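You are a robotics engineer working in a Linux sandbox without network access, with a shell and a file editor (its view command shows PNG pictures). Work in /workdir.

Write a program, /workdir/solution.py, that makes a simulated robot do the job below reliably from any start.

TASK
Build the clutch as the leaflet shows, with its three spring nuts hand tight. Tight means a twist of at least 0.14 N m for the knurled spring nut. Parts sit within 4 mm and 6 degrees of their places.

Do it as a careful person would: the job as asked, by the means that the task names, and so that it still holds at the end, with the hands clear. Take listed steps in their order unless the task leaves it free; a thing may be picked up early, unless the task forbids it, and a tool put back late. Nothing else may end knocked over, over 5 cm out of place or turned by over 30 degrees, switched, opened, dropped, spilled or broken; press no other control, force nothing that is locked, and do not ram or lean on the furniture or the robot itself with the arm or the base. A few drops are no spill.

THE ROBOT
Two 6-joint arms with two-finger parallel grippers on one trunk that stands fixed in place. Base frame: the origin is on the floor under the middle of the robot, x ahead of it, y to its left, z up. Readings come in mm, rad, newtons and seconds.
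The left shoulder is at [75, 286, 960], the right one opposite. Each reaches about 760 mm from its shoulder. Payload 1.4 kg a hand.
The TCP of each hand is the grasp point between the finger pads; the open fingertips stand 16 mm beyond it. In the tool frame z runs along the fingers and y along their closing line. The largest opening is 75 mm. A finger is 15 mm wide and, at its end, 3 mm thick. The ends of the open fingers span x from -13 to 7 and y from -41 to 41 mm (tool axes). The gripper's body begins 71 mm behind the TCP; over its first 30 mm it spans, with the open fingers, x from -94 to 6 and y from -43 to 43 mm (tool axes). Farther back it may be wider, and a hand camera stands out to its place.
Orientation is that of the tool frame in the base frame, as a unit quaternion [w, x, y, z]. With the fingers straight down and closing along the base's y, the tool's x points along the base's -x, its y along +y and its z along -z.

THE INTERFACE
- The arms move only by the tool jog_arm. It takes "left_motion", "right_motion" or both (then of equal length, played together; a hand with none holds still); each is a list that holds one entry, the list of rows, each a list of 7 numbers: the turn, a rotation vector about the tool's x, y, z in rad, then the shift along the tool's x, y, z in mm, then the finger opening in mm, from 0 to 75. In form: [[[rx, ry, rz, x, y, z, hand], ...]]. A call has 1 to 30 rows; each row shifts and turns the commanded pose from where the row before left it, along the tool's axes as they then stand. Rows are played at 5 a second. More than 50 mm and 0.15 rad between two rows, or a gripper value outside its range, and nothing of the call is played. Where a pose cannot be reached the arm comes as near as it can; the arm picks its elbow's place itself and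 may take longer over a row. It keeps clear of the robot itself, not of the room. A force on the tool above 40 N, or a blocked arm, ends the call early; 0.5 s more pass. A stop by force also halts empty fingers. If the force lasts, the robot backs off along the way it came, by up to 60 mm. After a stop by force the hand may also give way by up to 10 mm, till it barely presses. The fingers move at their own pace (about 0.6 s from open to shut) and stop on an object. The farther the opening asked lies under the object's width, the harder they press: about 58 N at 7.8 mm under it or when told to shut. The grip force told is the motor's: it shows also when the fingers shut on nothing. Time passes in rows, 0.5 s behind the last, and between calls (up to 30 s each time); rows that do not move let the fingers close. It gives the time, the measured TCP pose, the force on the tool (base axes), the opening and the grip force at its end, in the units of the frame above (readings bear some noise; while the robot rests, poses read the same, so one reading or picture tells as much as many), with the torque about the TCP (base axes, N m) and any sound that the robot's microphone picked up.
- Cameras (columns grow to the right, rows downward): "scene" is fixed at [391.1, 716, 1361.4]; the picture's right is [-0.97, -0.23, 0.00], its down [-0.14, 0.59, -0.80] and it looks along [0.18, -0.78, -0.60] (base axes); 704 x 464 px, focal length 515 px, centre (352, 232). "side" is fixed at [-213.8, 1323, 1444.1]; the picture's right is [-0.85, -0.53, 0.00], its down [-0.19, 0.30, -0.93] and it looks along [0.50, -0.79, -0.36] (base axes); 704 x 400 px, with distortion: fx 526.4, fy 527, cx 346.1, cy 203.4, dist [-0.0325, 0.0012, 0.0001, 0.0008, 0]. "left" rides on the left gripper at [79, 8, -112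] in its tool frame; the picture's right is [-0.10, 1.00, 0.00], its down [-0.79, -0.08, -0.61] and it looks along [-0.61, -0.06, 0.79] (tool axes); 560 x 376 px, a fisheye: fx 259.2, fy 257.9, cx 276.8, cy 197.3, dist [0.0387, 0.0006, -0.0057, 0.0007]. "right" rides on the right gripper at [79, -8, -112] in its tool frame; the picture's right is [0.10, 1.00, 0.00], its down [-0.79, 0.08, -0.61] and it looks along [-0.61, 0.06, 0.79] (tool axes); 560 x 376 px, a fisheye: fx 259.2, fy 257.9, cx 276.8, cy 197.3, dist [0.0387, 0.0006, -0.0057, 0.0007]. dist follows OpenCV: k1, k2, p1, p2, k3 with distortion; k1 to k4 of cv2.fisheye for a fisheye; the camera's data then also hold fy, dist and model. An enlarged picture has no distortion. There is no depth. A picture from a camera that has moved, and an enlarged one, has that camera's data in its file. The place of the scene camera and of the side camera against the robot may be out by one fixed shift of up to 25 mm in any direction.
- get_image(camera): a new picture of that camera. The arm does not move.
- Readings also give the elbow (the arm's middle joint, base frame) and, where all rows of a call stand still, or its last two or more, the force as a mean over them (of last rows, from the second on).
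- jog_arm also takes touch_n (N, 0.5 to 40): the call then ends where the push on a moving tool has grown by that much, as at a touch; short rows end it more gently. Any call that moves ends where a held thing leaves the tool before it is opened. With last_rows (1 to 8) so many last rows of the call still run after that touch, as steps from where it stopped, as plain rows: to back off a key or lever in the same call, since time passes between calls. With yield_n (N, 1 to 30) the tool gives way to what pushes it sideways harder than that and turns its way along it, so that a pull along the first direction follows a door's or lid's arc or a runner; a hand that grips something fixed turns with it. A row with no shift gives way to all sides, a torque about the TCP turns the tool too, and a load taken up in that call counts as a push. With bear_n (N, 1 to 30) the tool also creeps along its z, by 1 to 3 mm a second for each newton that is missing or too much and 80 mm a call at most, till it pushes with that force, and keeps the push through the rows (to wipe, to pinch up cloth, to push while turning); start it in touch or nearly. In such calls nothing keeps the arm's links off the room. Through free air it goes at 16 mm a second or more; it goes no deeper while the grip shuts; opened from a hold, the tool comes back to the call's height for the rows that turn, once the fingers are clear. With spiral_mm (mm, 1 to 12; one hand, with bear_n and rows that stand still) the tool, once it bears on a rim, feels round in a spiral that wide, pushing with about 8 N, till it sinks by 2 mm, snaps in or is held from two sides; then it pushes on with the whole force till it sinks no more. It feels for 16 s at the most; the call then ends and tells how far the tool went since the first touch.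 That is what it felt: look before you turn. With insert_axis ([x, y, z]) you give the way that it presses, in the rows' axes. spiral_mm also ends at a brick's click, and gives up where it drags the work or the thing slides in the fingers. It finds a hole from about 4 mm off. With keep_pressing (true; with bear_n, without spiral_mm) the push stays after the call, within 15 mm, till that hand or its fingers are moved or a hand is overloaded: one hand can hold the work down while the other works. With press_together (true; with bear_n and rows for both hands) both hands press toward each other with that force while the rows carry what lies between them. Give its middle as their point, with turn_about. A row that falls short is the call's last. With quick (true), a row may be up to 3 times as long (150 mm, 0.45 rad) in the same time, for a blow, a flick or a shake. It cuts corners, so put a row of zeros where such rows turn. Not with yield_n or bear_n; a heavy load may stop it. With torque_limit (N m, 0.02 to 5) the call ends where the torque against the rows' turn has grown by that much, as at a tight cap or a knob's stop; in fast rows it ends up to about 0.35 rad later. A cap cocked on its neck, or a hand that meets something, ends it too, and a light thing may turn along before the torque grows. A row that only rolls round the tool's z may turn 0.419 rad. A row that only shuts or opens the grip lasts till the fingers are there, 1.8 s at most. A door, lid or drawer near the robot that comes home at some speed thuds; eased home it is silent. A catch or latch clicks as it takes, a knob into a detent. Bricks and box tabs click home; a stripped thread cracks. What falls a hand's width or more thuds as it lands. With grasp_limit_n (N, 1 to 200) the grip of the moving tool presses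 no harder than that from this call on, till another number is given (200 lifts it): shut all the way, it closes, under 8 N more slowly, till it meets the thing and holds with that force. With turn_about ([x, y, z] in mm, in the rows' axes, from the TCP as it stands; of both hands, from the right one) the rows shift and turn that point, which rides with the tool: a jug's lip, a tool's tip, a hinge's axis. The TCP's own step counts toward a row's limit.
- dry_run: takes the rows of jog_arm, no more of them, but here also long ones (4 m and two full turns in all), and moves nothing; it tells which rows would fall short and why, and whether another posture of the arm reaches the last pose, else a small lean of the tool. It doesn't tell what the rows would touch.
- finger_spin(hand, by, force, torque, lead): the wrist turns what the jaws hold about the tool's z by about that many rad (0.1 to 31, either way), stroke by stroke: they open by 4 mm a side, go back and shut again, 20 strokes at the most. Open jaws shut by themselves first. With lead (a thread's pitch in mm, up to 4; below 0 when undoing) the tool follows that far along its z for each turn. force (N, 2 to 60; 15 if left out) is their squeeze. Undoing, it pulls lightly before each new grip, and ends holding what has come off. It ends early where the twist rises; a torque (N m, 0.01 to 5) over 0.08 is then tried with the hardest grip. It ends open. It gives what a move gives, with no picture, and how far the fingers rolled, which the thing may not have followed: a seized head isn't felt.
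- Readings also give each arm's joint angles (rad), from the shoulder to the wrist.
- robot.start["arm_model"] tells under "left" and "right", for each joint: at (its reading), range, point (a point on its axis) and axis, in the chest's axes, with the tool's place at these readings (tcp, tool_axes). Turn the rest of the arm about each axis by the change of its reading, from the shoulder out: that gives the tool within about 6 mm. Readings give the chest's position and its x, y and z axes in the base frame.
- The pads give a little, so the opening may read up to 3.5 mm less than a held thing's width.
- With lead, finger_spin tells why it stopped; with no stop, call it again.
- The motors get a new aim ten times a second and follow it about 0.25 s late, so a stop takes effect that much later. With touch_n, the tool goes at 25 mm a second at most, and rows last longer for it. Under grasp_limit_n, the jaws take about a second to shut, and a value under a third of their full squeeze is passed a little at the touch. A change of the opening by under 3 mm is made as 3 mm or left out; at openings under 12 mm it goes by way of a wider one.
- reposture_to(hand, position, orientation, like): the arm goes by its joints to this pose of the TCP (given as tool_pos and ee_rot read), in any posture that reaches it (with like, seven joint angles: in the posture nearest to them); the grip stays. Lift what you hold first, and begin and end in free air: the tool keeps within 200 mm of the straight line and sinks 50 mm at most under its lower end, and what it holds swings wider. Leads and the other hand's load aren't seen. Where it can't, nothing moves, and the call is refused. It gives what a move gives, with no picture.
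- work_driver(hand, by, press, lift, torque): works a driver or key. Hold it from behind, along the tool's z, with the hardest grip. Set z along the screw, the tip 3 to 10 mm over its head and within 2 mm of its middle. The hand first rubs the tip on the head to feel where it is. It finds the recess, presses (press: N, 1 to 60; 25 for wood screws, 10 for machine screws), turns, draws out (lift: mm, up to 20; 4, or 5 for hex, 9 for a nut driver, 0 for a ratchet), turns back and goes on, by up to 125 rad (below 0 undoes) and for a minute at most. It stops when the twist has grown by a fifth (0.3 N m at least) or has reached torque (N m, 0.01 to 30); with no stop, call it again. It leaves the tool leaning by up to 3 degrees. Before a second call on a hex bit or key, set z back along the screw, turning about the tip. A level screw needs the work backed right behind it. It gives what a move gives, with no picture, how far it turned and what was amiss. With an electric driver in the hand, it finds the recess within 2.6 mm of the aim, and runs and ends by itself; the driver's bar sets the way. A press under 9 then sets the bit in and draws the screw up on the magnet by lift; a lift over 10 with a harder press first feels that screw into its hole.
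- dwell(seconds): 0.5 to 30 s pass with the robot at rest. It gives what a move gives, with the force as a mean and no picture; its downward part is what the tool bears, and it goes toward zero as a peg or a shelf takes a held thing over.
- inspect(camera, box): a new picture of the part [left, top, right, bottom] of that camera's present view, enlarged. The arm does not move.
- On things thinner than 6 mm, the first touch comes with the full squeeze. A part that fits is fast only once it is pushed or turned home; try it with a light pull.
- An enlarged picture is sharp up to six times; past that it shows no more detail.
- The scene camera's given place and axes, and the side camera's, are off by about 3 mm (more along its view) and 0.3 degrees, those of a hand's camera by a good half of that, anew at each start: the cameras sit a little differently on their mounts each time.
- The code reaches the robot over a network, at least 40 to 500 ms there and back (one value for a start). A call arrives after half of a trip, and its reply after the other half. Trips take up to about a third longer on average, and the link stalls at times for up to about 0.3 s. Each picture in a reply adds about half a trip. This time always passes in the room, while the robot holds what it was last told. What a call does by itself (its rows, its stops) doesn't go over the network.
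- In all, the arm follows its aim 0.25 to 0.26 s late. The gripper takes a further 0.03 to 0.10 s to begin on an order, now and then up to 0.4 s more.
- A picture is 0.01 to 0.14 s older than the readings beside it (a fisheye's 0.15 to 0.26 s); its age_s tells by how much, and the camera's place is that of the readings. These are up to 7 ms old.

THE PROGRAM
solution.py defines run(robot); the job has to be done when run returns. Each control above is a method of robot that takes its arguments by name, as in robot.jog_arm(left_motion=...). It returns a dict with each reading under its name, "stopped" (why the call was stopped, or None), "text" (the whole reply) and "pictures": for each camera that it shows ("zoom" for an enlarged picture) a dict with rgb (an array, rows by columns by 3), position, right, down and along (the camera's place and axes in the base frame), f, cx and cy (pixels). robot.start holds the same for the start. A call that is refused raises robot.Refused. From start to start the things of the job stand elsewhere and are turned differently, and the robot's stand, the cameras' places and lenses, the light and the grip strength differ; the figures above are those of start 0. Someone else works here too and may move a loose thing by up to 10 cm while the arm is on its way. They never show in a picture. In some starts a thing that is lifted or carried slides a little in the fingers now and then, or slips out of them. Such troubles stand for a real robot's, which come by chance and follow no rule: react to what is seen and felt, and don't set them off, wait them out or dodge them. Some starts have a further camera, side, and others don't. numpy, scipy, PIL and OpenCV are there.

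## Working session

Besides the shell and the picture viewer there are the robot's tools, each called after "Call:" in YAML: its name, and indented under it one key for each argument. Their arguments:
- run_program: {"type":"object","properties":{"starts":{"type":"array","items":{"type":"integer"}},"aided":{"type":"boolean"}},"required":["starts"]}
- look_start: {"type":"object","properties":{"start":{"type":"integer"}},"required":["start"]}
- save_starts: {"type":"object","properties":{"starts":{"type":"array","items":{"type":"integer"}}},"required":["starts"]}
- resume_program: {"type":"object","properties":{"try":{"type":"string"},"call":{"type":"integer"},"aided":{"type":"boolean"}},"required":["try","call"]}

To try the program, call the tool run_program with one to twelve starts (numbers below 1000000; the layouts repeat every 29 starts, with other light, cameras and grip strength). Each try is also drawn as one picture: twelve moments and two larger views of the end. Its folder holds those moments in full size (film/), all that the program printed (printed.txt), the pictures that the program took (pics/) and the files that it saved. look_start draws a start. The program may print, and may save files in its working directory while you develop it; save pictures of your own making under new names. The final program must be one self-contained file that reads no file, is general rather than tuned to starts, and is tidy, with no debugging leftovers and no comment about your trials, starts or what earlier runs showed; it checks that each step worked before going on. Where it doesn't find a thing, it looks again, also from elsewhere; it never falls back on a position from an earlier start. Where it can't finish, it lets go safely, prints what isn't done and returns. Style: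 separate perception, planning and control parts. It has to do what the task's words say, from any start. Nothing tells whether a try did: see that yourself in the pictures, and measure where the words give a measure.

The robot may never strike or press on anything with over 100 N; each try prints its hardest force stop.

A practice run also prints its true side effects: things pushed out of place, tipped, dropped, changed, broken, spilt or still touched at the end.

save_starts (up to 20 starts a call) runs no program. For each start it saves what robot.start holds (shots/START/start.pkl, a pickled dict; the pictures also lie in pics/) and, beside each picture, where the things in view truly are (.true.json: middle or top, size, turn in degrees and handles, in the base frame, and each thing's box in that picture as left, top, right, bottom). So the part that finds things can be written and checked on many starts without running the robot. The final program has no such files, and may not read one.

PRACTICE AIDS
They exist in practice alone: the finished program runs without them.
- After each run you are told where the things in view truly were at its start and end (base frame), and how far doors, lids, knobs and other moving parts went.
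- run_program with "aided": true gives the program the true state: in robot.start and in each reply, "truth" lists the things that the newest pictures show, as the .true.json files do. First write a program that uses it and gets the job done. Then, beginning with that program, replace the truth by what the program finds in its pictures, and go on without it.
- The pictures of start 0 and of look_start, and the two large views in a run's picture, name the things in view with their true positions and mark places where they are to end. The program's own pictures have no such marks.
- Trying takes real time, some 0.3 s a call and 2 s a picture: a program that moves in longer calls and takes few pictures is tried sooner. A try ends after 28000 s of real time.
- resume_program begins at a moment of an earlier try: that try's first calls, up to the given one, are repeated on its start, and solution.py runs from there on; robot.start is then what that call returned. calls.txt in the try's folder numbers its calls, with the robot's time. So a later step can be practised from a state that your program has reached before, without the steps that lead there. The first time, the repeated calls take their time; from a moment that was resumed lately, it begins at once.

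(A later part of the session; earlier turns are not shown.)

```bash
cd /workdir && cat src/e_world.py
```

```text
from d_arm import *
from dev import *  # DEV


# ======================================================================================
# PERCEPTION 2: what is where on the bench
# ======================================================================================
class Thing:
    def __init__(self, shape, pose):
        self.shape, self.pose = shape, pose
        self.failures, self.ribs = 0, 0.0

    @property
    def middle(self):
        return self.shape.middle(self.pose)


class World:
    """The fixtures (basket and trays), the loose parts and the parts built in so far."""

    def __init__(self, estimator):
        self.estimator = estimator
        self.fixtures, self.loose, self.built = [], [], []
        self.followed = None

    @property
    def basket(self):
        return self.estimator.pose(BASKET.name)

    @property
    def part(self):
        return self.estimator.pose("part")

    def solids(self, but=None):
        """Shapes with their poses, all but one fixture or loose thing."""
        basket = self.basket
        return ([(shape, self.estimator.pose(shape.name)) for shape in self.fixtures if shape is not but]
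                + [(shape, basket @ seat) for shape, seat in self.built]
                + [(thing.shape, self.part if thing is self.followed else thing.pose)
                   for thing in self.loose if thing is not but])

    def missing(self, shapes):
        """Those of some shapes of which not every piece is accounted for."""
        known = [thing.shape for thing in self.loose] + [shape for shape, _ in self.built]
        return [shape for shape in shapes if known.count(shape) < LEAFLET.count(shape)]

    def floor(self, points):
        """The height of the bench, tray, stand or clutch under points; rails, pegs and thin walls do not count."""
        heights = np.full(np.shape(points)[:-1], TABLE_Z)
        for shape, pose in self.solids()[:len(self.fixtures) + len(self.built)]:
            local = apply(inv(pose), points)[..., :2]
            r = np.linalg.norm(local, axis=-1)
            tops = [((np.abs(local) < half[:2]).all(-1), middle[2] + half[2]) for middle, half in shape.boxes[:1]]
            tops += [((r0 <= r) & (r < r1), top) for _, r0, r1, _, top, _ in shape.solids if r1 - r0 > 10]
            for under, top in tops:
                heights = np.maximum(heights, under * (pose[2, 3] + top))
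        return heights

    def bench(self):
        """The corners of the part of the bench top that the job has to itself."""
        trays = [self.estimator.pose(shape.name) for shape in self.fixtures if shape is not BASKET]
        return np.vstack([apply(pose, list(itertools.product((-190, 175), (-260, 260), [0]))) for pose in trays])

    def on_bench(self, point):
        corners = self.bench()[:, :2]
        return bool(((corners.min(0) < point[:2]) & (point[:2] < corners.max(0))).all())

    def on_clutch(self, thing):
        return norm((thing.middle - self.basket[:3, 3])[:2]) < 62.0 + thing.shape.radius / 2

    def rests(self, but=None):
        """The places on the trays' rails that no part takes up."""
        parts = [(shape, pose) for shape, pose in self.solids(but) if shape not in self.fixtures]
        rests = [p for tray in self.fixtures if tray is not BASKET for p in apply(self.estimator.pose(tray.name), tray.rests)]
        return [p for p in rests if all(norm((p - shape.middle(pose))[:2]) > 66 + shape.radius for shape, pose in parts)]

    def rest_height(self, thing):
        """The height of the floor or rails on which a thing stands level, or None if it lies or leans."""
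        floor, most = float(self.floor(thing.middle)), 2.5 if thing.shape in PLATES else 8.0
        for height in (floor, TRAY_Z + 9.0)[:1 + (thing.shape in PLATES)]:
            if tilt_of(thing.pose) < rad(most) and abs(thing.pose[2, 3] - height) < 3.0:
                return height
        return None

    def follow(self, thing):
        """Have the filter track a loose thing."""
        self.unfollow()
        height, spin = self.rest_height(thing), 3.0 if thing.shape.period else 0.1
        if height is None:
            covariance = spread(3.0, 0) + spread(0, [5, 5, spin], thing.pose[:3, :3])
        else:
            thing.pose = frame([*thing.pose[:2, 3], height], rot_z(yaw_of(thing.pose)))
            covariance = spread([3, 3, 0.25], [0.2, 0.2, spin])
        self.estimator.track("part", thing.pose, covariance)
        self.followed = thing

    def unfollow(self):
        if self.followed:
            self.followed.pose = self.part
        self.followed = self.estimator.holder = None

    def forget(self, thing):
        if thing is self.followed:
            self.unfollow()
        self.loose = [other for other in self.loose if other is not thing]

    def assume_hanging(self):
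        """Take the held plate to hang by its faces from the fingertips."""
        holder = self.estimator.holder
        below = PAD + 50.0 * unit((-UP @ holder.pose[:3, :3]) * [1, 0, 1])
        self.estimator.track("part", frame(below, rot([np.pi / 2, 0, 0])), spread([8, 1, 8], [2, 10, 2]))
        self.estimator.holder = holder

    def slip(self, shift, turn_deg):
        """The covariance of the followed part's own pose after a slip in the fingers, or a knock."""
        pose = self.estimator.local("part")
        pivot = PAD if self.estimator.holder else self.followed.shape.middle(pose)
        carry = lever(pose[:3, 3] - pivot)
        return carry @ spread(shift, turn_deg) @ carry.T

    def sight(self, view, thing, least=0.45):
        """Fit a fixture or the followed thing where it is expected in a view, and learn from that.

        Tell whether it is there, or None if too little of it would show."""
        if view is None:
            return None
        estimator = self.estimator
        name, shape = ("part", thing.shape) if thing is self.followed else (thing.name, thing)
        view.pose, expected, solids = estimator.camera(view), estimator.pose(name), self.solids(but=thing)
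        doubt, guesses = estimator.doubt(view, name) + spread(0.3, 0.1 if shape.radius > 30 else 0.5), [expected]
        if shape is SPRING:
            doubt += spread(0, [0, 0, 90], expected[:3, :3])
            guesses += [expected @ frame(R=rot_z(a)) for a in rad([120, -120])]
        fit = locate(view, shape, expected, doubt, solids, guesses, good=0.62)
        if name == "part" and fit.quality < 0.62 and view.camera in estimator.errors:
            slip, holder = self.slip([2.5, 1.0, 2.5], [3, 8, 3]) if estimator.holder else self.slip(3.0, 4.0), estimator.holder
            axes = np.kron(np.eye(2), holder.pose[:3, :3] if holder else np.eye(3))
            wider = locate(view, shape, expected, doubt + axes @ slip @ axes.T, solids, guesses, good=0.62)
            fit = wider if wider.quality > fit.quality + 0.08 else fit
        seen = fit.quality > least and fit.count > 30
        note = (snap(f"{view.camera}_{shape.name}", view, [(shape, fit.pose)], blockers=solids), view.camera, shape.name.split()[-1], "q", fit.quality, fit.count, "innov", fmt(offset(shape.untwisted(fit.pose, expected), expected)))  # DEV
        if name == "part": keep(f"{note[0][1:]}_{view.camera}", view, shape=shape.name, pose=fit.pose, expected=expected, doubt=doubt, q=fit.quality, held=estimator.holder and estimator.holder.pose, solids=[(s.name, p) for s, p in solids])  # DEV
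        if seen and shape is NUT and not estimator.holder:
            thing.ribs += ribs_offset(view, fit.pose)
            note += ("ribs", ribs_offset(view, fit.pose), thing.ribs)  # DEV
        if seen and not estimator.see(view, name, shape, fit, gate=30.0 if name == "part" else np.inf):
            note += ("SLIP %.0f" % estimator.last_surprise,)  # DEV
            estimator.loosen(name, self.slip(2.5, 5.0))
            estimator.see(view, name, shape, fit)
        log(*note, "sur %.0f" % estimator.last_surprise if seen else "UNSEEN")  # DEV
        return seen or (None if len(view.outline(shape, expected, solids)[0]) < 45 else False)

    def recheck(self, view):
        """Fit the loose things that a view shows anew, and forget those that are no longer there."""
        for thing in list(self.loose):
            if thing is not self.followed and view.shows(thing.shape.bounds(thing.pose), 0.9):
                fit = locate(view, thing.shape, thing.pose, spread([3, 3, 1.5], 2.0), self.solids(but=thing), good=0.6)
                if fit.quality > 0.45:
                    thing.pose = fit.pose
                elif fit.count > 40:
                    log("gone", thing.shape.name, fpose(thing.pose), fit.quality)  # DEV
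                    self.forget(thing)

    def discover(self, view, shape, guesses, least):
        """Take up the best of some guesses at a fixture, if it fits well enough."""
        doubt = self.estimator.doubt(view, guesses[0]) + spread([8, 8, 0.1], [0.01, 0.01, 5])
        best = max((locate(view, shape, guess, doubt, self.solids(but=shape), good=0.5) for guess in guesses),
                   key=lambda fit: fit.quality)
        log(snap(f"{view.camera}_{shape.name}", view, [(shape, best.pose)]), "discover", view.camera, shape.name, "q", best.quality, best.count, fpose(best.pose))  # DEV
        if best.quality < least:
            return False
        level = frame([*best.pose[:2, 3], TABLE_Z], rot_z(yaw_of(best.pose)))
        self.estimator.track(shape.name, level, spread([60, 60, 0.01], [0.001, 0.001, 10]))
        self.estimator.see(view, shape.name, shape, best)
        self.fixtures += [shape] * (shape not in self.fixtures)
        return True


def silhouette(view, points):
    """The convex outline of some points as a mask of the view."""
    mask = np.zeros(view.rgb.shape[:2], np.uint8)
    ahead = points[(points - view.eye) @ view.pose[:3, 2] > 5]
    if len(ahead) > 2:
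        cv2.fillConvexPoly(mask, cv2.convexHull(np.clip(view.project(ahead), -9999, 9999).astype(np.int32)), 1)
    return mask > 0


def strength(departure):
    return np.linalg.norm(departure * np.float32([0.25, 1.3, 1.0]), axis=-1)


class Contrast:
    """Where an enlarged view departs from the bare bench and trays, leaving out what is known to stand there.

    Colours are brightness, redness and blueness on a logarithmic scale, with the bench's grey as zero."""

    WOOD = np.float32([0.0, 0.17, -0.285])

    def __init__(self, view, world):
        self.view, self.scale = view, view.scale_at(view.ground(view.size / 2, TRAY_Z))
        r, g, b = np.moveaxis(np.log(cv2.GaussianBlur(view.rgb.astype(np.float32), (0, 0), 1.2) + 6), -1, 0)
        colour = self.colour = np.dstack([g, r - g, b - g])
        known, boards = np.zeros((2, *g.shape), bool)
        for shape, pose in view.blockers:
            known |= np.any([silhouette(view, apply(pose, piece)) for piece in shape.corners[:6]], 0)
        for shape, pose in world.solids():
            pieces = [silhouette(view, apply(pose, piece)) for piece in shape.pieces]
            if isinstance(shape, Tray):
                boards |= pieces.pop(0)
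            known |= np.any(pieces, 0)
        known, bench = self.grown(known, 2.0), silhouette(view, world.bench())
        self.strength, most = np.full(g.shape, np.inf), 0
        for ground, hue in ((boards, self.WOOD), (bench & ~boards, 0.0)):
            bare = ~self.grown(~ground, 2.0) & ~known
            if bare.sum() > 500:
                typical = np.median(colour[bare], 0)
                if bare.sum() > most:
                    self.colour, most = colour - typical + hue, bare.sum()
                near = self.grown(ground, 3.0) & bench & ~known
                self.strength[near] = np.minimum(self.strength, strength(self.levelled(colour - typical, bare)))[near]
        self.strength[np.isinf(self.strength)] = 0.0

    def grown(self, mask, mm):
        return cv2.distanceTransform((~mask).astype(np.uint8), cv2.DIST_L2, 3) <= mm * self.scale

    def levelled(self, departure, bare):
        """Colours less the slow changes of light and shade on the bare ground."""
        for width, limit in ((30.0, 0.25), (10.0, 0.12)):
            weight = (bare & (np.linalg.norm(departure[..., 1:], axis=2) < limit)).astype(np.float32)[..., None]
            small = cv2.resize(np.dstack([departure * weight, weight]), None, None, 0.2, 0.2, cv2.INTER_AREA)
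            total = cv2.GaussianBlur(small, (0, 0), 0.2 * width * self.scale)
            departure = departure - cv2.resize(total[..., :3] / (total[..., 3:] + 0.01), tuple(self.view.size))
        return departure

    def kinds(self, mask):
        """The small parts that the colours in a mask allow; brass in a highlight is as pale as steel."""
        light, red, blue = self.colour[mask].T
        bluish, brassy = np.mean(blue - red > 0.18), np.mean(blue < np.minimum(-0.5, -2.0 * red))
        glaring, grey = np.mean((light > 0.15) & (red < 0.11)), np.mean((np.abs(red) < 0.12) & (blue > -0.18))
        brass = brassy > 0.15 or glaring > 0.4
        allowed = {SPRING: bluish > 0.15, CUP: brass, NUT: brass, LIFTER: grey > 0.35 and max(bluish, brassy) < 0.15}
        return [shape for shape in allowed if allowed[shape]]

    def patches(self, least=0.11):
        """The spots and possible kinds of the patches that are wide enough to be parts, the most striking first."""
        found = []
        for threshold in (2.5 * least, least):
            count, labels = cv2.connectedComponents(self.grown(~self.grown(self.strength < threshold, 2.2), 2.2).view(np.uint8))
            for patch in (labels == i for i in range(1, count)):
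                if patch.sum() > 50 * self.scale ** 2 and not any((patch & other).any() for other in found):
                    found.append(patch)
        found.sort(key=lambda patch: -np.median(self.strength[patch]))
        return [(self.view.ground(np.argwhere(patch).mean(0)[::-1] + 0.5, TRAY_Z + 8), self.kinds(patch))
                for patch in found]

    def support(self, shape, pose):
        """How well the colours bear out a small part: its outline stands out, and the strip around it does not."""
        inside = silhouette(self.view, apply(pose, shape.cloud))
        strip = self.grown(inside, 4.0) & ~self.grown(inside, 1.5)
        if not inside.any() or not strip.any() or shape not in self.kinds(inside):
            return -1.0
        return float(np.mean(self.strength[inside] > 0.14) - np.mean(self.strength[strip] > 0.2))


def rested(world, view, pixel, shape, R):
    """The pose, turned by R, in which a shape rests on the floor with its middle at a pixel."""
    pose = frame(R=R)
    middle, bottom = shape.middle(pose), apply(pose, shape.cloud)[:, 2].min()
    heights = TABLE_Z + np.arange(70.0, -1.0, -1.0)
    floors = world.floor(view.ground(pixel, heights + middle[2] - bottom))
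    floor = floors[np.argmax(floors >= heights)]
    return shifted(pose, view.ground(pixel, floor + middle[2] - bottom) - middle)


LYING = {CUP: 83.0, LIFTER: 73.0, SPRING: 90.0, NUT: 90.0}


def attitudes(shape, level):
    """How a small part may rest (standing, or else lying, leaning or upside down), with the doubt in degrees."""
    spins = [rot_z(a) for a in rad([0, 90, 180, 270])] if shape is SPRING else [np.eye(3)]
    if level:
        return [(spin, 2.0) for spin in spins]
    ways = [(LYING[shape], a) for a in range(0, 180 if shape in (SPRING, NUT) else 360, 15 if shape is SPRING else 20)]
    ways += [(22.0, a) for a in range(0, 360, 60)] + [(42.0, a) for a in range(0, 360, 45) if shape is not SPRING]
    ways += [(180.0, 0)] * (shape in (CUP, LIFTER))
    return [(rot_z(rad(a)) @ rot([0, rad(tilt), 0]) @ spin, 10.0) for tilt, a in ways for spin in spins[::2]]


def identify_small(world, view, point, shapes):
    """The small part that best explains what shows at a point of a close view, with its score."""
    contrast = Contrast(view, world)
    pixel, solids, best = view.project(point), world.solids(), (0.0, None)
    for level in (True, False):
        starts = []
        for shape in shapes:
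            for R, doubt in attitudes(shape, level):
                pose, match = slide(view, shape, rested(world, view, pixel, shape, R), 12.0, solids)
                starts.append((match, shape, rested(world, view, view.project(shape.middle(pose)), shape, R), doubt))
        for shape in shapes:
            for _, _, pose, doubt in sorted((s for s in starts if s[1] is shape), key=lambda s: -s[0])[:2 if level else 5]:
                spin = 90.0 if shape is SPRING else 0.1
                covariance = spread([4, 4, 1.2 + 0.15 * doubt], 0) + spread(0, [doubt, doubt, spin], pose[:3, :3])
                fit = refine([view], shape, pose, pose, covariance, solids, WIDE)
                if fit.quality > 0.4:
                    fit = polish(view, shape, fit, pose, covariance, solids)
                score = fit.score + 0.3 * (contrast.support(shape, fit.pose) - 1) - 0.05 * (not level)
                if fit.count > 30 and score > best[0]:
                    best = score, Thing(shape, fit.pose)
        if best[0] > 0.64:
            break
    return best


def identify_plate(world, view, point, shapes):
    """The ring or plate that best explains what shows around a point of a close view, with its score."""
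    best, solids = (0.0, None), world.solids()
    for shape in shapes:
        yaws = np.arange(0, shape.period, rad(4 if shape is STEEL else 7.5))
        guess = scan(view, shape, point, (12, 12), yaws, count=1)[0]
        guesses = [guess] + [turned(guess, UP * shape.period * k / 3) for k in (1, 2) if shape is STEEL]
        leaning = [turned(shifted(guess, -4 * UP), rad(9) * heading(a)) for a in np.arange(6) * np.pi / 3]
        fit = locate(view, shape, guess, spread([5, 5, 7], [7, 7, 5]), solids, guesses + leaning, good=0.6)
        score = fit.quality - 0.1 * (shape is STEEL)
        if fit.count > 100 and score > best[0] and world.on_bench(fit.pose[:3, 3]):
            best = score, Thing(shape, fit.pose)
    return best
```

```bash
cd /workdir && cat src/g_control.py
```

```text
from f_plan import *


# ======================================================================================
# CONTROL 1: moving an arm by true poses, and taking pictures
# ======================================================================================
class Trouble(Exception):
    """A step did not work; the job looks again and tries anew."""


class Swung(Trouble):
    """The fingers have closed in on a part, but they still hold it."""


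class Lost(Trouble):
    """A part is no longer where it was; it is likely to be near a place."""

    def __init__(self, message, place):
        super().__init__(message)
        self.place = place


class Arm:
    SAG = 7.0

    def __init__(self, rig, name, kinematics):
        self.rig, self.name, self.kinematics, self.estimator = rig, name, kinematics, rig.estimator
        self.read = None
        self.note(rig.robot.start)
        self.command, self.opening, self.in_step = self.read, min(self.gap, 75.0), True
        self.lens = View(name, rig.robot.start["pictures"][name])
        self.mount = inv(self.read) @ self.lens.read_pose
        self.load, self.load_gap, self.hang = None, 0.0, 0.0

    def note(self, reply):
        """Take in the readings; the joint angles are made to agree with the finer pose reading."""
        name, before = self.name, self.read
        q = np.array(reply[name + "_joint angles"])[MOVING_JOINTS]
        position = np.array(reply[name + "_tool_pos"])
        stated = Rotation.from_quat(np.roll(reply[name + "_ee_rot"], -1)).as_matrix()
        T, J = self.kinematics.jacobian(q)
        weight = np.r_[[1 / 0.1] * 3, [1 / 0.0007] * 3]
        A = np.vstack([J * weight[:, None], np.eye(6) / 0.0007])
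        q = q + np.linalg.lstsq(A, np.r_[weight * offset(frame(position, stated), T), np.zeros(6)], rcond=None)[0]
        read = frame(position, self.kinematics.forward(q)[:3, :3])
        if before is not None and not np.array_equal(q, self.q):
            moved = offset(read, before)
            self.estimator.travelled(name, norm(moved[:3]) + 200 * norm(moved[3:]), q - self.q)
        self.q, self.read, self.gap = q, read, reply[name + "_finger_gap"]

    @property
    def pose(self):
        return self.estimator.tool(self.name, self.q, self.read)

    @property
    def camera(self):
        return self.pose @ self.estimator.mount(self.name, self.mount)

    @property
    def other(self):
        return next(arm for arm in self.rig.arms.values() if arm is not self)

    @property
    def skeleton(self):
        return self.kinematics.skeleton(self.q)

    @property
    def outline(self):
        """The outermost points of the hand and of what it holds, in the tool's frame."""
        corners = hand(round(self.gap)).corners.reshape(-1, 3)
        return np.vstack([corners, self.load.bounds(self.estimator.local("part"))]) if self.load else corners

    def azimuth_of(self, point):
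        away = np.asarray(point) - self.kinematics.base
        return float(np.arctan2(away[1], away[0]))

    def postures(self, poses):
        """Roughly, the joint readings for true tool poses, and how far they are from the limits of reach."""
        x = self.estimator.state(self.name)
        poses = poses @ inv(nudged(np.eye(4), x[ArmErrors.TOOL]))
        poses[..., :3, 3] -= x[ArmErrors.BASE][:3]
        q, spare = self.kinematics.solve(poses)
        q = q - self.estimator.errors[self.name].slack(x, q)
        return q, self.kinematics.margin(q, spare)

    def reading_for(self, pose):
        """The reading at which the tool truly has a pose."""
        read = pose
        for _ in range(4):
            read = read @ inv(self.estimator.tool(self.name, self.kinematics.solve(read)[0], read)) @ pose
        return read

    def play(self, commands, openings=None, **options):
        """Send commanded poses, in the frame of the readings, as rows; tell why they were cut short, if so."""
        openings = [self.opening] * len(commands) if openings is None else openings
        for first in range(0, len(commands), 30):
            rows, last = [], self.command
            for pose, opening in zip(commands[first:first + 30], openings[first:first + 30]):
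                step = inv(last) @ pose
                rows.append([*map(float, rotvec(step[:3, :3])), *map(float, step[:3, 3]), float(opening)])
                last = pose
            reply = self.rig.move("jog_arm", **{self.name + "_motion": [rows]}, **options)
            self.command, self.opening = last, rows[-1][6]
            reason = reply["stopped"] or next((key for key in reply if "out of reach" in key), None)
            if reason:
                self.command, self.in_step = shifted(self.read, self.SAG * UP), False
            if self.load and abs(self.gap - self.load_gap) > 0.8: log("  gap", self.load_gap, self.gap)  # DEV
            self.check_load()
            if reason:
                return reason
        return None

    def check_load(self):
        if self.load and self.gap < self.load_gap - min(4.5, self.load_gap / 2):
            load, self.load = self.load, None
            self.set_opening(self.opening)
            if self.gap < 0.6:
                raise Lost(f"the {load.name} slipped out of the {self.name} hand", self.pose[:3, 3])
            self.load, self.load_gap = load, self.gap
            raise Swung(f"the {load.name} has swung round in the {self.name} hand")

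    def resume(self):
        """After a call was cut short, tie the commanded pose to the present one again."""
        if not self.in_step:
            goal = shifted(self.read, self.SAG * UP)
            try:
                self.rig.move("reposture_to", hand=self.name, position=goal[:3, 3].tolist(),
                              orientation=np.roll(Rotation.from_matrix(goal[:3, :3]).as_quat(), 1).tolist(),
                              like=np.insert(self.q, 2, 0.0).tolist())
                self.command, self.in_step = goal, True
            except Trouble as refusal:
                log("resume refused", refusal)  # DEV
                pass

    @staticmethod
    def straight(start, goal, step, turn=0.1):
        way = offset(goal, start)
        count = int(max(1, np.ceil(norm(way[:3]) / step), np.ceil(norm(way[3:]) / turn)))
        return [nudged(start, way * (i + 1) / count) for i in range(count)]

    def swing_over(self, start, goal, step):
        """Commands along an eased line in joint space, lifted where the hand or its load would dip."""
        q = self.kinematics.solve(np.array([start, goal]))[0]
        outline = self.outline
        for count in itertools.count(2):
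            t = np.linspace(0, 1, count + 1)
            postures = q[0] + np.outer(t - np.sin(2 * np.pi * t) / (8 * np.pi), q[1] - q[0])
            poses = [start, *map(self.kinematics.forward, postures[1:-1]), goal]
            hops = np.array([offset(b, a) for a, b in zip(poses, poses[1:])])
            if np.linalg.norm(hops[:, :3], axis=1).max() < step and np.linalg.norm(hops[:, 3:], axis=1).max() < 0.11:
                break
        heights = [lowest(self.estimator.tool(self.name, *pair), outline) for pair in zip(postures, poses)]
        level = min(heights[0], heights[-1], CLEAR_Z + self.SAG)
        return [shifted(pose, max(level - height, 0) * UP) for pose, height in zip(poses[1:], heights[1:])], postures

    def travel(self, goal, opening=None):
        """Rise clear of the work, swing over and come down to a true pose."""
        for _ in range(3):
            rise, drop = (max(CLEAR_Z - lowest(pose, self.outline), 0.0) for pose in (self.pose, goal))
            if rise > 10:
                self.play(self.straight(self.command, shifted(self.command, (rise + 5) * UP), 15.0))
            self.resume()
            over = shifted(self.reading_for(shifted(goal, drop * UP)), self.SAG * UP)
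            commands, postures = self.swing_over(self.command, over, 25.0 if self.load else 35.0)
            if min(apart(self.kinematics.skeleton(q), self.other.skeleton) for q in postures) < ARMS_APART - 25:
                self.other.park()
            if drop:
                commands += self.straight(over, shifted(self.reading_for(goal), self.SAG * UP), 15.0)
            commands += commands[-1:] * 2
            if not self.play(commands, None if opening is None else [opening] * len(commands)):
                log("travel", self.name, "lag", fmt(offset(self.read, self.command)), "r %.0f" % norm((self.read[:3, 3] - self.kinematics.base)[:2]))  # DEV
                self.hang = self.read[2, 3] - self.command[2, 3]
                return
        raise Trouble(f"the {self.name} arm did not get to its goal")

    def park(self):
        spot = frame([*(self.kinematics.base[:2] + [250, 0]), TABLE_Z + 250], tool_axes(0.0, 0.0))
        if norm(offset(spot, self.pose)) > 45:
            self.travel(spot)

    def shift(self, step, pace=10.0, **options):
        """Move by a step (a shift, or a shift and a turn) from the present command."""
        commands = self.straight(self.command, nudged(self.command, np.r_[step, np.zeros(6 - len(step))]), pace)
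        return self.play(commands + commands[-1:], **options)

    def set_opening(self, opening, **options):
        return self.play([self.command] * 2, [opening] * 2, **options)

    @property
    def pressing(self):
        """How much farther (mm) the command lies below the tool than when it came down through free air."""
        return self.read[2, 3] - self.command[2, 3] - self.hang

    def miss(self, goal, point):
        """What a point of the tool still has to shift, and the tool to turn, to reach a goal pose."""
        pose = self.pose
        return np.r_[apply(goal, point) - apply(pose, point), offset(goal, pose)[3:]]

    def correct(self, step, point):
        """Shift and turn the command about a point of the tool, never far from where the tool is."""
        wanted = turned(shifted(self.command, step[:3]), step[3:], apply(self.command, point) + step[:3])
        resting = shifted(self.read, self.SAG * UP)
        limit = np.r_[[9.0] * 2, 16.0, [rad(6)] * 3] + np.abs(step) * (norm(step[:3]) > 8)
        commands = self.straight(self.command, nudged(resting, np.clip(offset(wanted, resting), -limit, limit)), 6.0, 0.05)
        if self.play(commands + commands[-1:]):
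            raise Trouble(f"the {self.name} arm was stopped")

    def settle(self, goal, point, across, upright, turn_deg, tries=8):
        """Correct the command until the tool rests at a goal pose, within some tolerances; tell if it does."""
        trace = []  # DEV
        for attempt in range(tries + 1):
            miss = self.miss(goal, point)
            trace.append(fmt(miss))  # DEV
            close = norm(miss[:2]) < across and abs(miss[2]) < upright and norm(miss[3:]) < rad(turn_deg)
            if close or attempt == tries:
                log("  settle", attempt, trace[0], "->", trace[-1], "press %.1f" % self.pressing, "" if close else "UNSETTLED")  # DEV
                return close
            miss[2] *= abs(miss[2]) > 0.6 * upright
            self.correct(0.8 * miss, point)

    def lower(self, goal, point, pace=3.0, most=7.0, patience=1):
        """Come straight down to a goal pose, pressing no farther than most; tell the height that is left.

        Where it is held up, the tool keeps feeling toward the goal's vertical for some more steps."""
        trace = []  # DEV
        for _ in range(60):
            miss = self.miss(goal, point)
            trace.append("%.1f,%.1f,%.1f/%.0f" % (*miss[:3], self.pressing))  # DEV
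            patience -= self.pressing > most - 1.5
            if miss[2] > -0.7 or patience < 0:
                break
            step = miss * np.r_[[0.7 if norm(miss[:2]) > 0.3 else 0.0] * 2, 1.0, [0.5] * 3]
            step[2] = max(step[2] + np.clip(self.pressing - 1.0, 0.0, -0.6 * step[2]), -pace, self.pressing - most)
            self.correct(step, point)
        log("  lower", " ".join(trace), "turn", np.round(deg(miss[3:]), 1))  # DEV
        return -miss[2]


class Rig:
    """The robot with its two arms, its cameras and what has been learnt about them."""

    def __init__(self, robot):
        self.robot = robot
        start = robot.start
        chest = frame(start["chest position"], Rotation.from_matrix(np.array(start["chest axes"]).T).as_matrix())
        kinematics = {name: Kinematics(start["arm_model"][name], chest) for name in ("left", "right")}
        self.estimator = Estimator(kinematics)
        self.arms = {name: Arm(self, name, k) for name, k in kinematics.items()}
        self.fixed = {name: View(name, picture) for name, picture in start["pictures"].items()
                      if name not in self.arms}

    def ask(self, tool, **arguments):
        try:
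            reply = getattr(self.robot, tool)(**arguments)
        except self.robot.Refused as refusal:
            raise Trouble(f"{tool} was refused: {refusal}") from refusal
        replied(tool, reply)  # DEV
        return reply

    def move(self, tool, **arguments):
        reply = self.ask(tool, **arguments)
        for arm in self.arms.values():
            arm.note(reply)
        return reply

    def register(self, view):
        if view.camera in self.arms:
            arm = self.arms[view.camera]
            view.q, view.mount, view.read_tool = arm.q, arm.mount, arm.read
        view.pose = self.estimator.camera(view)
        view.blockers = [(hand(round(arm.gap)), arm.pose) for arm in self.arms.values()]
        return view

    def picture(self, camera):
        return self.register(View(camera, self.ask("get_image", camera=camera)["pictures"][camera]))

    def zoom(self, camera, points, padding=8.0):
        """An enlarged picture that holds the points with some padding (mm), or None if they are out of view."""
        if camera in self.arms:
            lens, pose = self.arms[camera].lens, self.arms[camera].camera
        else:
            lens = self.fixed[camera]
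            pose = self.estimator.camera(lens)
        points = np.atleast_2d(points)
        pixels = lens.project(points, pose)
        pad = padding * lens.focal[0] / np.linalg.norm(points - pose[:3, 3], axis=1).min()
        low, high = np.maximum(pixels.min(0) - pad, 0), np.minimum(pixels.max(0) + pad, lens.size)
        if (high - low).min() < 8:
            return None
        box = [int(low[0]), int(low[1]), int(np.ceil(high[0])), int(np.ceil(high[1]))]
        return self.register(View(camera, self.ask("inspect", camera=camera, box=box)["pictures"]["zoom"]))

    def calibrate_mount(self, arm):
        """Learn how a hand's camera sits from where its own fingers show."""
        fingers = Fingers(arm.gap)
        view = self.register(arm.lens)
        for _ in range(2):
            view.blockers = []
            H = self.estimator.sighting(view, lambda x: self.estimator.tool(arm.name, arm.q, arm.read, x), ())
            fit = locate(view, fingers, arm.pose, H @ self.estimator.P @ H.T + spread(0.3, 0.05))
            if fit.quality > 0.55:
                self.estimator.see_fingers(view, fit)
            log("mount", arm.name, fit.quality, fmt(self.estimator.state(arm.name)[ArmErrors.MOUNT]))  # DEV
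            view = view is arm.lens and self.zoom(arm.name, apply(arm.pose, fingers.edges(arm.mount[:3, 3])[0]), 3.0)
```

```bash
cd /workdir && cat src/h_look.py
```

```text
from g_control import *


# ======================================================================================
# CONTROL 2: going to look
# ======================================================================================
BENCH = np.array([600.0, 0.0, TABLE_Z]), (220, 300)
TRAY_ASIDE = 255.0


def disc(centre, radius, heights=(0.0,)):
    return np.array([centre + polar(radius, a, z) for a in np.arange(12) * np.pi / 6 for z in heights])


def at_home(pose, seat):
    return pose is not None and norm(pose[:2, 3] - seat[:2, 3]) < 3 and abs(pose[2, 3] - seat[2, 3]) < 2.2 \
        and tilt_of(pose) < rad(4)


class Scout:
    def __init__(self, rig, world):
        self.rig, self.world = rig, world

    def look_from(self, arm, target, radius, distance, elevation_deg=90.0, aside_deg=0.0):
        """Bring a hand's camera over a target, or toward the arm's own base and aside from there."""
        wished = sightline(arm.azimuth_of(target) + np.pi + rad(aside_deg), rad(elevation_deg))
        pose = viewpoint(arm, target, radius, wished, distance)
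        if pose is None:
            raise Trouble(f"the {arm.name} hand has no place to look from")
        arm.travel(pose)

    def basket_view(self, camera, padding=6.0):
        return self.rig.zoom(camera, disc(self.world.basket[:3, 3], 68, (35, 95)), padding)

    def find_basket(self):
        for camera in ("scene", "right", "left", "side"):
            if camera in self.rig.arms:
                self.look_from(self.rig.arms[camera], BENCH[0], 200, 400, 65)
            elif camera not in self.rig.fixed:
                continue
            for guess in scan(self.rig.picture(camera), BASKET, *BENCH, rad(np.arange(0, 90, 10)), count=4):
                view = self.rig.zoom(camera, disc(guess[:3, 3], 110, (0, 90)), 5)
                if view is not None:
                    guess = scan(view, BASKET, guess[:3, 3], (24, 24), rad(np.arange(0, 90, 3)), count=1)[0]
                    if self.world.discover(view, BASKET, [turned(guess, i * np.pi / 2 * UP) for i in range(4)], 0.45):
                        return
        raise Trouble("the basket was not found")

    def calibrate(self, arm):
        """Learn an arm's errors from the basket, seen from several sides."""
        seen = 0
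        for distance, elevation, aside in ((330, 65, 0), (260, 50, 40), (250, 45, -35), (300, 75, 0), (280, 55, 15)):
            self.look_from(arm, self.world.basket[:3, 3] + 50 * UP, 80, distance, elevation, aside)
            seen += bool(self.world.sight(self.basket_view(arm.name, 8 if seen else 45), BASKET))
            if seen == 3:
                return
        raise Trouble(f"the {arm.name} hand does not see the basket")

    def find_tray(self, tray, arm):
        centre = self.world.basket[:3, 3] + [0, TRAY_ASIDE * np.sign(arm.kinematics.base[1]), 0]
        for distance, aside in ((400, 0), (450, 30), (450, -30)):
            self.look_from(arm, centre - [20, 0, 0], 185, distance, 90 - abs(aside), 3 * aside)
            view = self.rig.zoom(arm.name, disc(centre, 215), 0)
            guesses = scan(view, tray, centre, (90, 90), rad(np.arange(-15, 16, 2.5)), count=2)
            if self.world.discover(view, tray, guesses, 0.4):
                return view
        raise Trouble(f"the {tray.name} was not found")

    def examine(self, arm, centre, radius):
        """Bring the map up to date around a centre; what is new in a wide view is identified in a close one."""
        world, view = self.world, self.rig.zoom(arm.name, disc(centre, radius + 20), 0)
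        if view is None:
            return
        for tray in (PARTS_TRAY, PLATE_TRAY):
            if tray in world.fixtures and norm((self.rig.estimator.pose(tray.name)[:3, 3] - centre)[:2]) < radius + 120:
                world.sight(view, tray)
        keep(f"{CALLS[0]:03d}_wide", view, solids=[(s.name, p) for s, p in world.solids()], centre=centre, radius=radius)  # DEV
        world.recheck(view)
        self.find_plates(arm, view, centre, radius)
        self.find_small(arm, view)

    def find_plates(self, arm, view, centre, radius):
        world = self.world

        def likely(point):
            free = all(norm(point[:2] - pose[:2, 3]) > 80 for s, pose in world.solids() if s in (*PLATES, BASKET))
            return free and world.on_bench(point) and view.shows(disc(point, 56), 0.6)
        for shape in world.missing(PLATES):
            guesses = scan(view, shape, np.r_[centre[:2], TRAY_Z + 9], (radius, radius), np.arange(0, shape.period, rad(15)), 6)
            for point in (guess[:3, 3] for guess in guesses):
                if not world.missing([shape]):
                    break
                if likely(point) and not self.identify(identify_plate, arm, point, 80, world.missing(PLATES), 0.5):
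                    break
        for rest in world.rests():
            if world.missing(PLATES) and likely(rest) and not world.built:
                self.identify(identify_plate, arm, rest, 80, world.missing(PLATES), 0.5)

    def find_small(self, arm, view):
        """Identify what stands out from the ground; a kind that is not missing needs a better fit."""
        world, tried = self.world, []
        while len(tried) < 16:
            patches = [(point, kinds) for point, kinds in Contrast(view, world).patches()
                       if kinds and view.shows(disc(point, 15)) and all(norm(point - p) > 6 for p in tried)]
            if not patches:
                break
            point, kinds = patches[0]
            tried.append(point)
            kinds = [shape for shape in kinds if world.missing([shape]) or any(t.shape is shape for t in world.loose)]
            if kinds:
                self.identify(identify_small, arm, point, 36, kinds, 0.45)

    def identify(self, method, arm, point, radius, shapes, least):
        world, view = self.world, self.rig.zoom(arm.name, disc(point, radius), 0)
        if view is not None:
            keep(f"{CALLS[0]:03d}_{method.__name__}", view, solids=[(s.name, p) for s, p in self.world.solids()], point=point, shapes=[s.name for s in shapes])  # DEV
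            score, thing = method(world, view, point, shapes)
            log(snap(method.__name__, view, [(thing.shape, thing.pose)] if thing else []), method.__name__, score, thing and thing.shape.name, thing and fpose(thing.pose))  # DEV
            if thing and score > (least if world.missing([thing.shape]) else 0.6):
                world.loose.append(thing)
                return True
        return False

    def nearest_arm(self, point):
        return min(self.rig.arms.values(), key=lambda arm: norm((point - arm.kinematics.base)[:2]))

    def survey(self):
        """Find the basket and the trays, get to know both arms, and map the parts."""
        for arm in self.rig.arms.values():
            self.rig.calibrate_mount(arm)
        self.find_basket()
        for tray, arm in zip((PLATE_TRAY, PARTS_TRAY), (self.rig.arms["left"], self.rig.arms["right"])):
            arm.other.park()
            self.calibrate(arm)
            self.find_tray(tray, arm)
            self.examine(arm, self.rig.estimator.pose(tray.name)[:3, 3], 170)
        self.search(KINDS, rounds=1)
        for thing in self.world.loose:
            thing.ribs = 3.0 * (self.world.rest_height(thing) is not None)

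    def search(self, shapes, near=None, rounds=2):
        """Look over the bench, first near a point if there is one, until no piece of some shapes is missing."""
        world = self.world
        parts, plates = (self.rig.estimator.pose(tray.name) for tray in (PARTS_TRAY, PLATE_TRAY))
        stations = [*apply(parts, [(-100, 90, 0), (-100, -80, 0), (70, -80, 0), (70, 90, 0), (-130, 230, 0)]),
                    *apply(plates, [(70, -90, 0), (70, 80, 0), (-100, 80, 0), (-100, -90, 0)]), world.basket[:3, 3]]
        if near is not None:
            spot = np.r_[near[:2], TABLE_Z]
            stations = [spot] + sorted(stations, key=lambda station: norm(station - spot))
        for elevation, aside in ((90, 0), (60, 70), (60, -70))[:rounds]:
            for station in stations:
                if not world.missing(shapes):
                    return
                log("search", [s.name for s in world.missing(shapes)], np.round(station))  # DEV
                arm = self.nearest_arm(station)
                self.look_from(arm, station, 125, 310, elevation, aside)
                if norm(station - world.basket[:3, 3]) < 220:
                    world.sight(self.basket_view(arm.name), BASKET)
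                self.examine(arm, station, 130)

    def part_view(self, camera, padding=9.0):
        return self.rig.zoom(camera, self.world.followed.shape.bounds(self.world.part), padding)

    def study(self, thing):
        """Look closely at a thing and its neighbours, and from more sides if it is not plain how it rests."""
        world, arm, middle = self.world, self.nearest_arm(thing.middle), thing.middle
        world.unfollow()
        self.look_from(arm, middle, 60 + thing.shape.radius, 250, 80)
        if world.on_clutch(thing):
            world.sight(self.basket_view(arm.name), BASKET)
        self.examine(arm, np.r_[middle[:2], TABLE_Z], 60 + thing.shape.radius)
        if thing not in world.loose:
            raise Lost(f"the {thing.shape.name} is no longer where it was", middle)
        world.follow(thing)
        seen = [world.sight(self.part_view(arm.name), thing)]
        for aside in (-60, 60, 0):
            if any(seen) and (world.rest_height(thing) is not None or len(seen) > 2) \
                    and (thing.shape is not NUT or abs(thing.ribs) > 1.0):
                break
            self.look_from(arm, middle, 20 + thing.shape.radius, 190, 50 if aside else 38, aside)
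            self.sight_fixtures(arm, middle)
            seen.append(world.sight(self.part_view(arm.name), thing))
        world.unfollow()
        if not any(seen):
            raise Lost(f"the {thing.shape.name} is not what it seemed", middle)
        if thing.shape is NUT and thing.ribs < 0:
            thing.pose, thing.ribs = NUT.flipped(thing.pose), -thing.ribs
        world.follow(thing)

    def sight_fixtures(self, arm, point):
        """Tie a hand's camera to the fixtures near a point."""
        view = self.rig.zoom(arm.name, disc(np.r_[point[:2], TABLE_Z], 120), 0)
        for fixture in self.world.fixtures:
            if norm((self.rig.estimator.pose(fixture.name)[:3, 3] - point)[:2]) < (130 if fixture is BASKET else 230):
                self.world.sight(view, fixture)

    def post_witness(self, arm, tools):
        """Have the other hand's camera watch the basket, clear of an arm that will take some tool poses."""
        witness, target = arm.other, self.world.basket[:3, 3] + 75 * UP
        postures = np.vstack([arm.q, arm.postures(np.array(tools))[0]])
        postures = np.vstack([np.linspace(a, b, 4) for a, b in zip(postures, postures[1:])])
        avoided = np.vstack([arm.kinematics.skeleton(q) for q in postures])
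        watching = norm(witness.camera[:3, 3] - target) < 430 and self.rig.register(witness.lens).shows(disc(target, 65))
        if not watching or apart(witness.skeleton, avoided) < ARMS_APART - 10:
            wished = sightline(np.sign(witness.kinematics.base[1]) * rad(100), rad(38))
            pose = viewpoint(witness, target, 75, wished, 290, avoided)
            witness.park() if pose is None else witness.travel(pose)

    def watch(self, arm, cameras=()):
        """Sight the basket and the followed part from an arm's own camera and from others; count where it was seen."""
        world, thing, seen = self.world, self.world.followed, 0
        for camera in (arm.name, *cameras):
            lens = self.rig.register(self.rig.arms[camera].lens)
            if camera != arm.name and len(lens.outline(thing.shape, world.part, world.solids(but=thing))[0]) < 50:
                continue
            view = self.rig.zoom(camera, np.vstack([disc(world.basket[:3, 3], 68, (35, 95)), thing.shape.bounds(world.part)]), 5)
            if world.sight(view, BASKET):
                close_up = camera == arm.name and thing.shape not in PLATES
                seen += bool(world.sight(self.part_view(camera) if close_up else view, thing))
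        return seen

    def find_seated(self, arm, shape, guesses, aside_deg):
        """The pose near one of some guesses (in the basket's frame, the likeliest first) at which a part shows best."""
        world = self.world
        self.look_from(arm, world.basket[:3, 3] + 60 * UP, 75, 215, 60, aside_deg)
        views = [view for view in map(self.basket_view, self.rig.arms) if world.sight(view, BASKET)]
        if not views:
            raise Trouble("the basket is no longer where it was")
        for view in views:
            view.pose = self.rig.estimator.camera(view)
        keep(f"seated{len(world.built)}_{CALLS[0]}", views[0], others=[(v.camera, cv2.imencode('.png', v.rgb)[1], v.pose, v.focal, v.centre) for v in views[1:]], shape=shape.name, guesses=guesses, basket=world.basket, solids=[(s.name, p) for s, p in world.solids()])  # DEV
        covariance = spread([1.5, 1.5, 2.0], [2.5, 2.5, 90 if shape is SPRING else 2.0])
        fits = [refine(views, shape, world.basket @ guess, world.basket @ guess, covariance, world.solids(), WIDE)
                for guess in guesses]
        best = max(fits, key=lambda fit: fit.score + 0.04 * at_home(inv(world.basket) @ fit.pose, guesses[0]))
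        log("seated", [snap("seated", v, [(shape, best.pose)], blockers=world.solids()) for v in views], " ".join("%.2f(%.0f,t%.0f)" % (f.quality, f.pose[2, 3] - TABLE_Z, deg(tilt_of(f.pose))) for f in fits), fpose(inv(world.basket) @ best.pose))  # DEV
        return inv(world.basket) @ best.pose if best.quality > 0.48 else None
```

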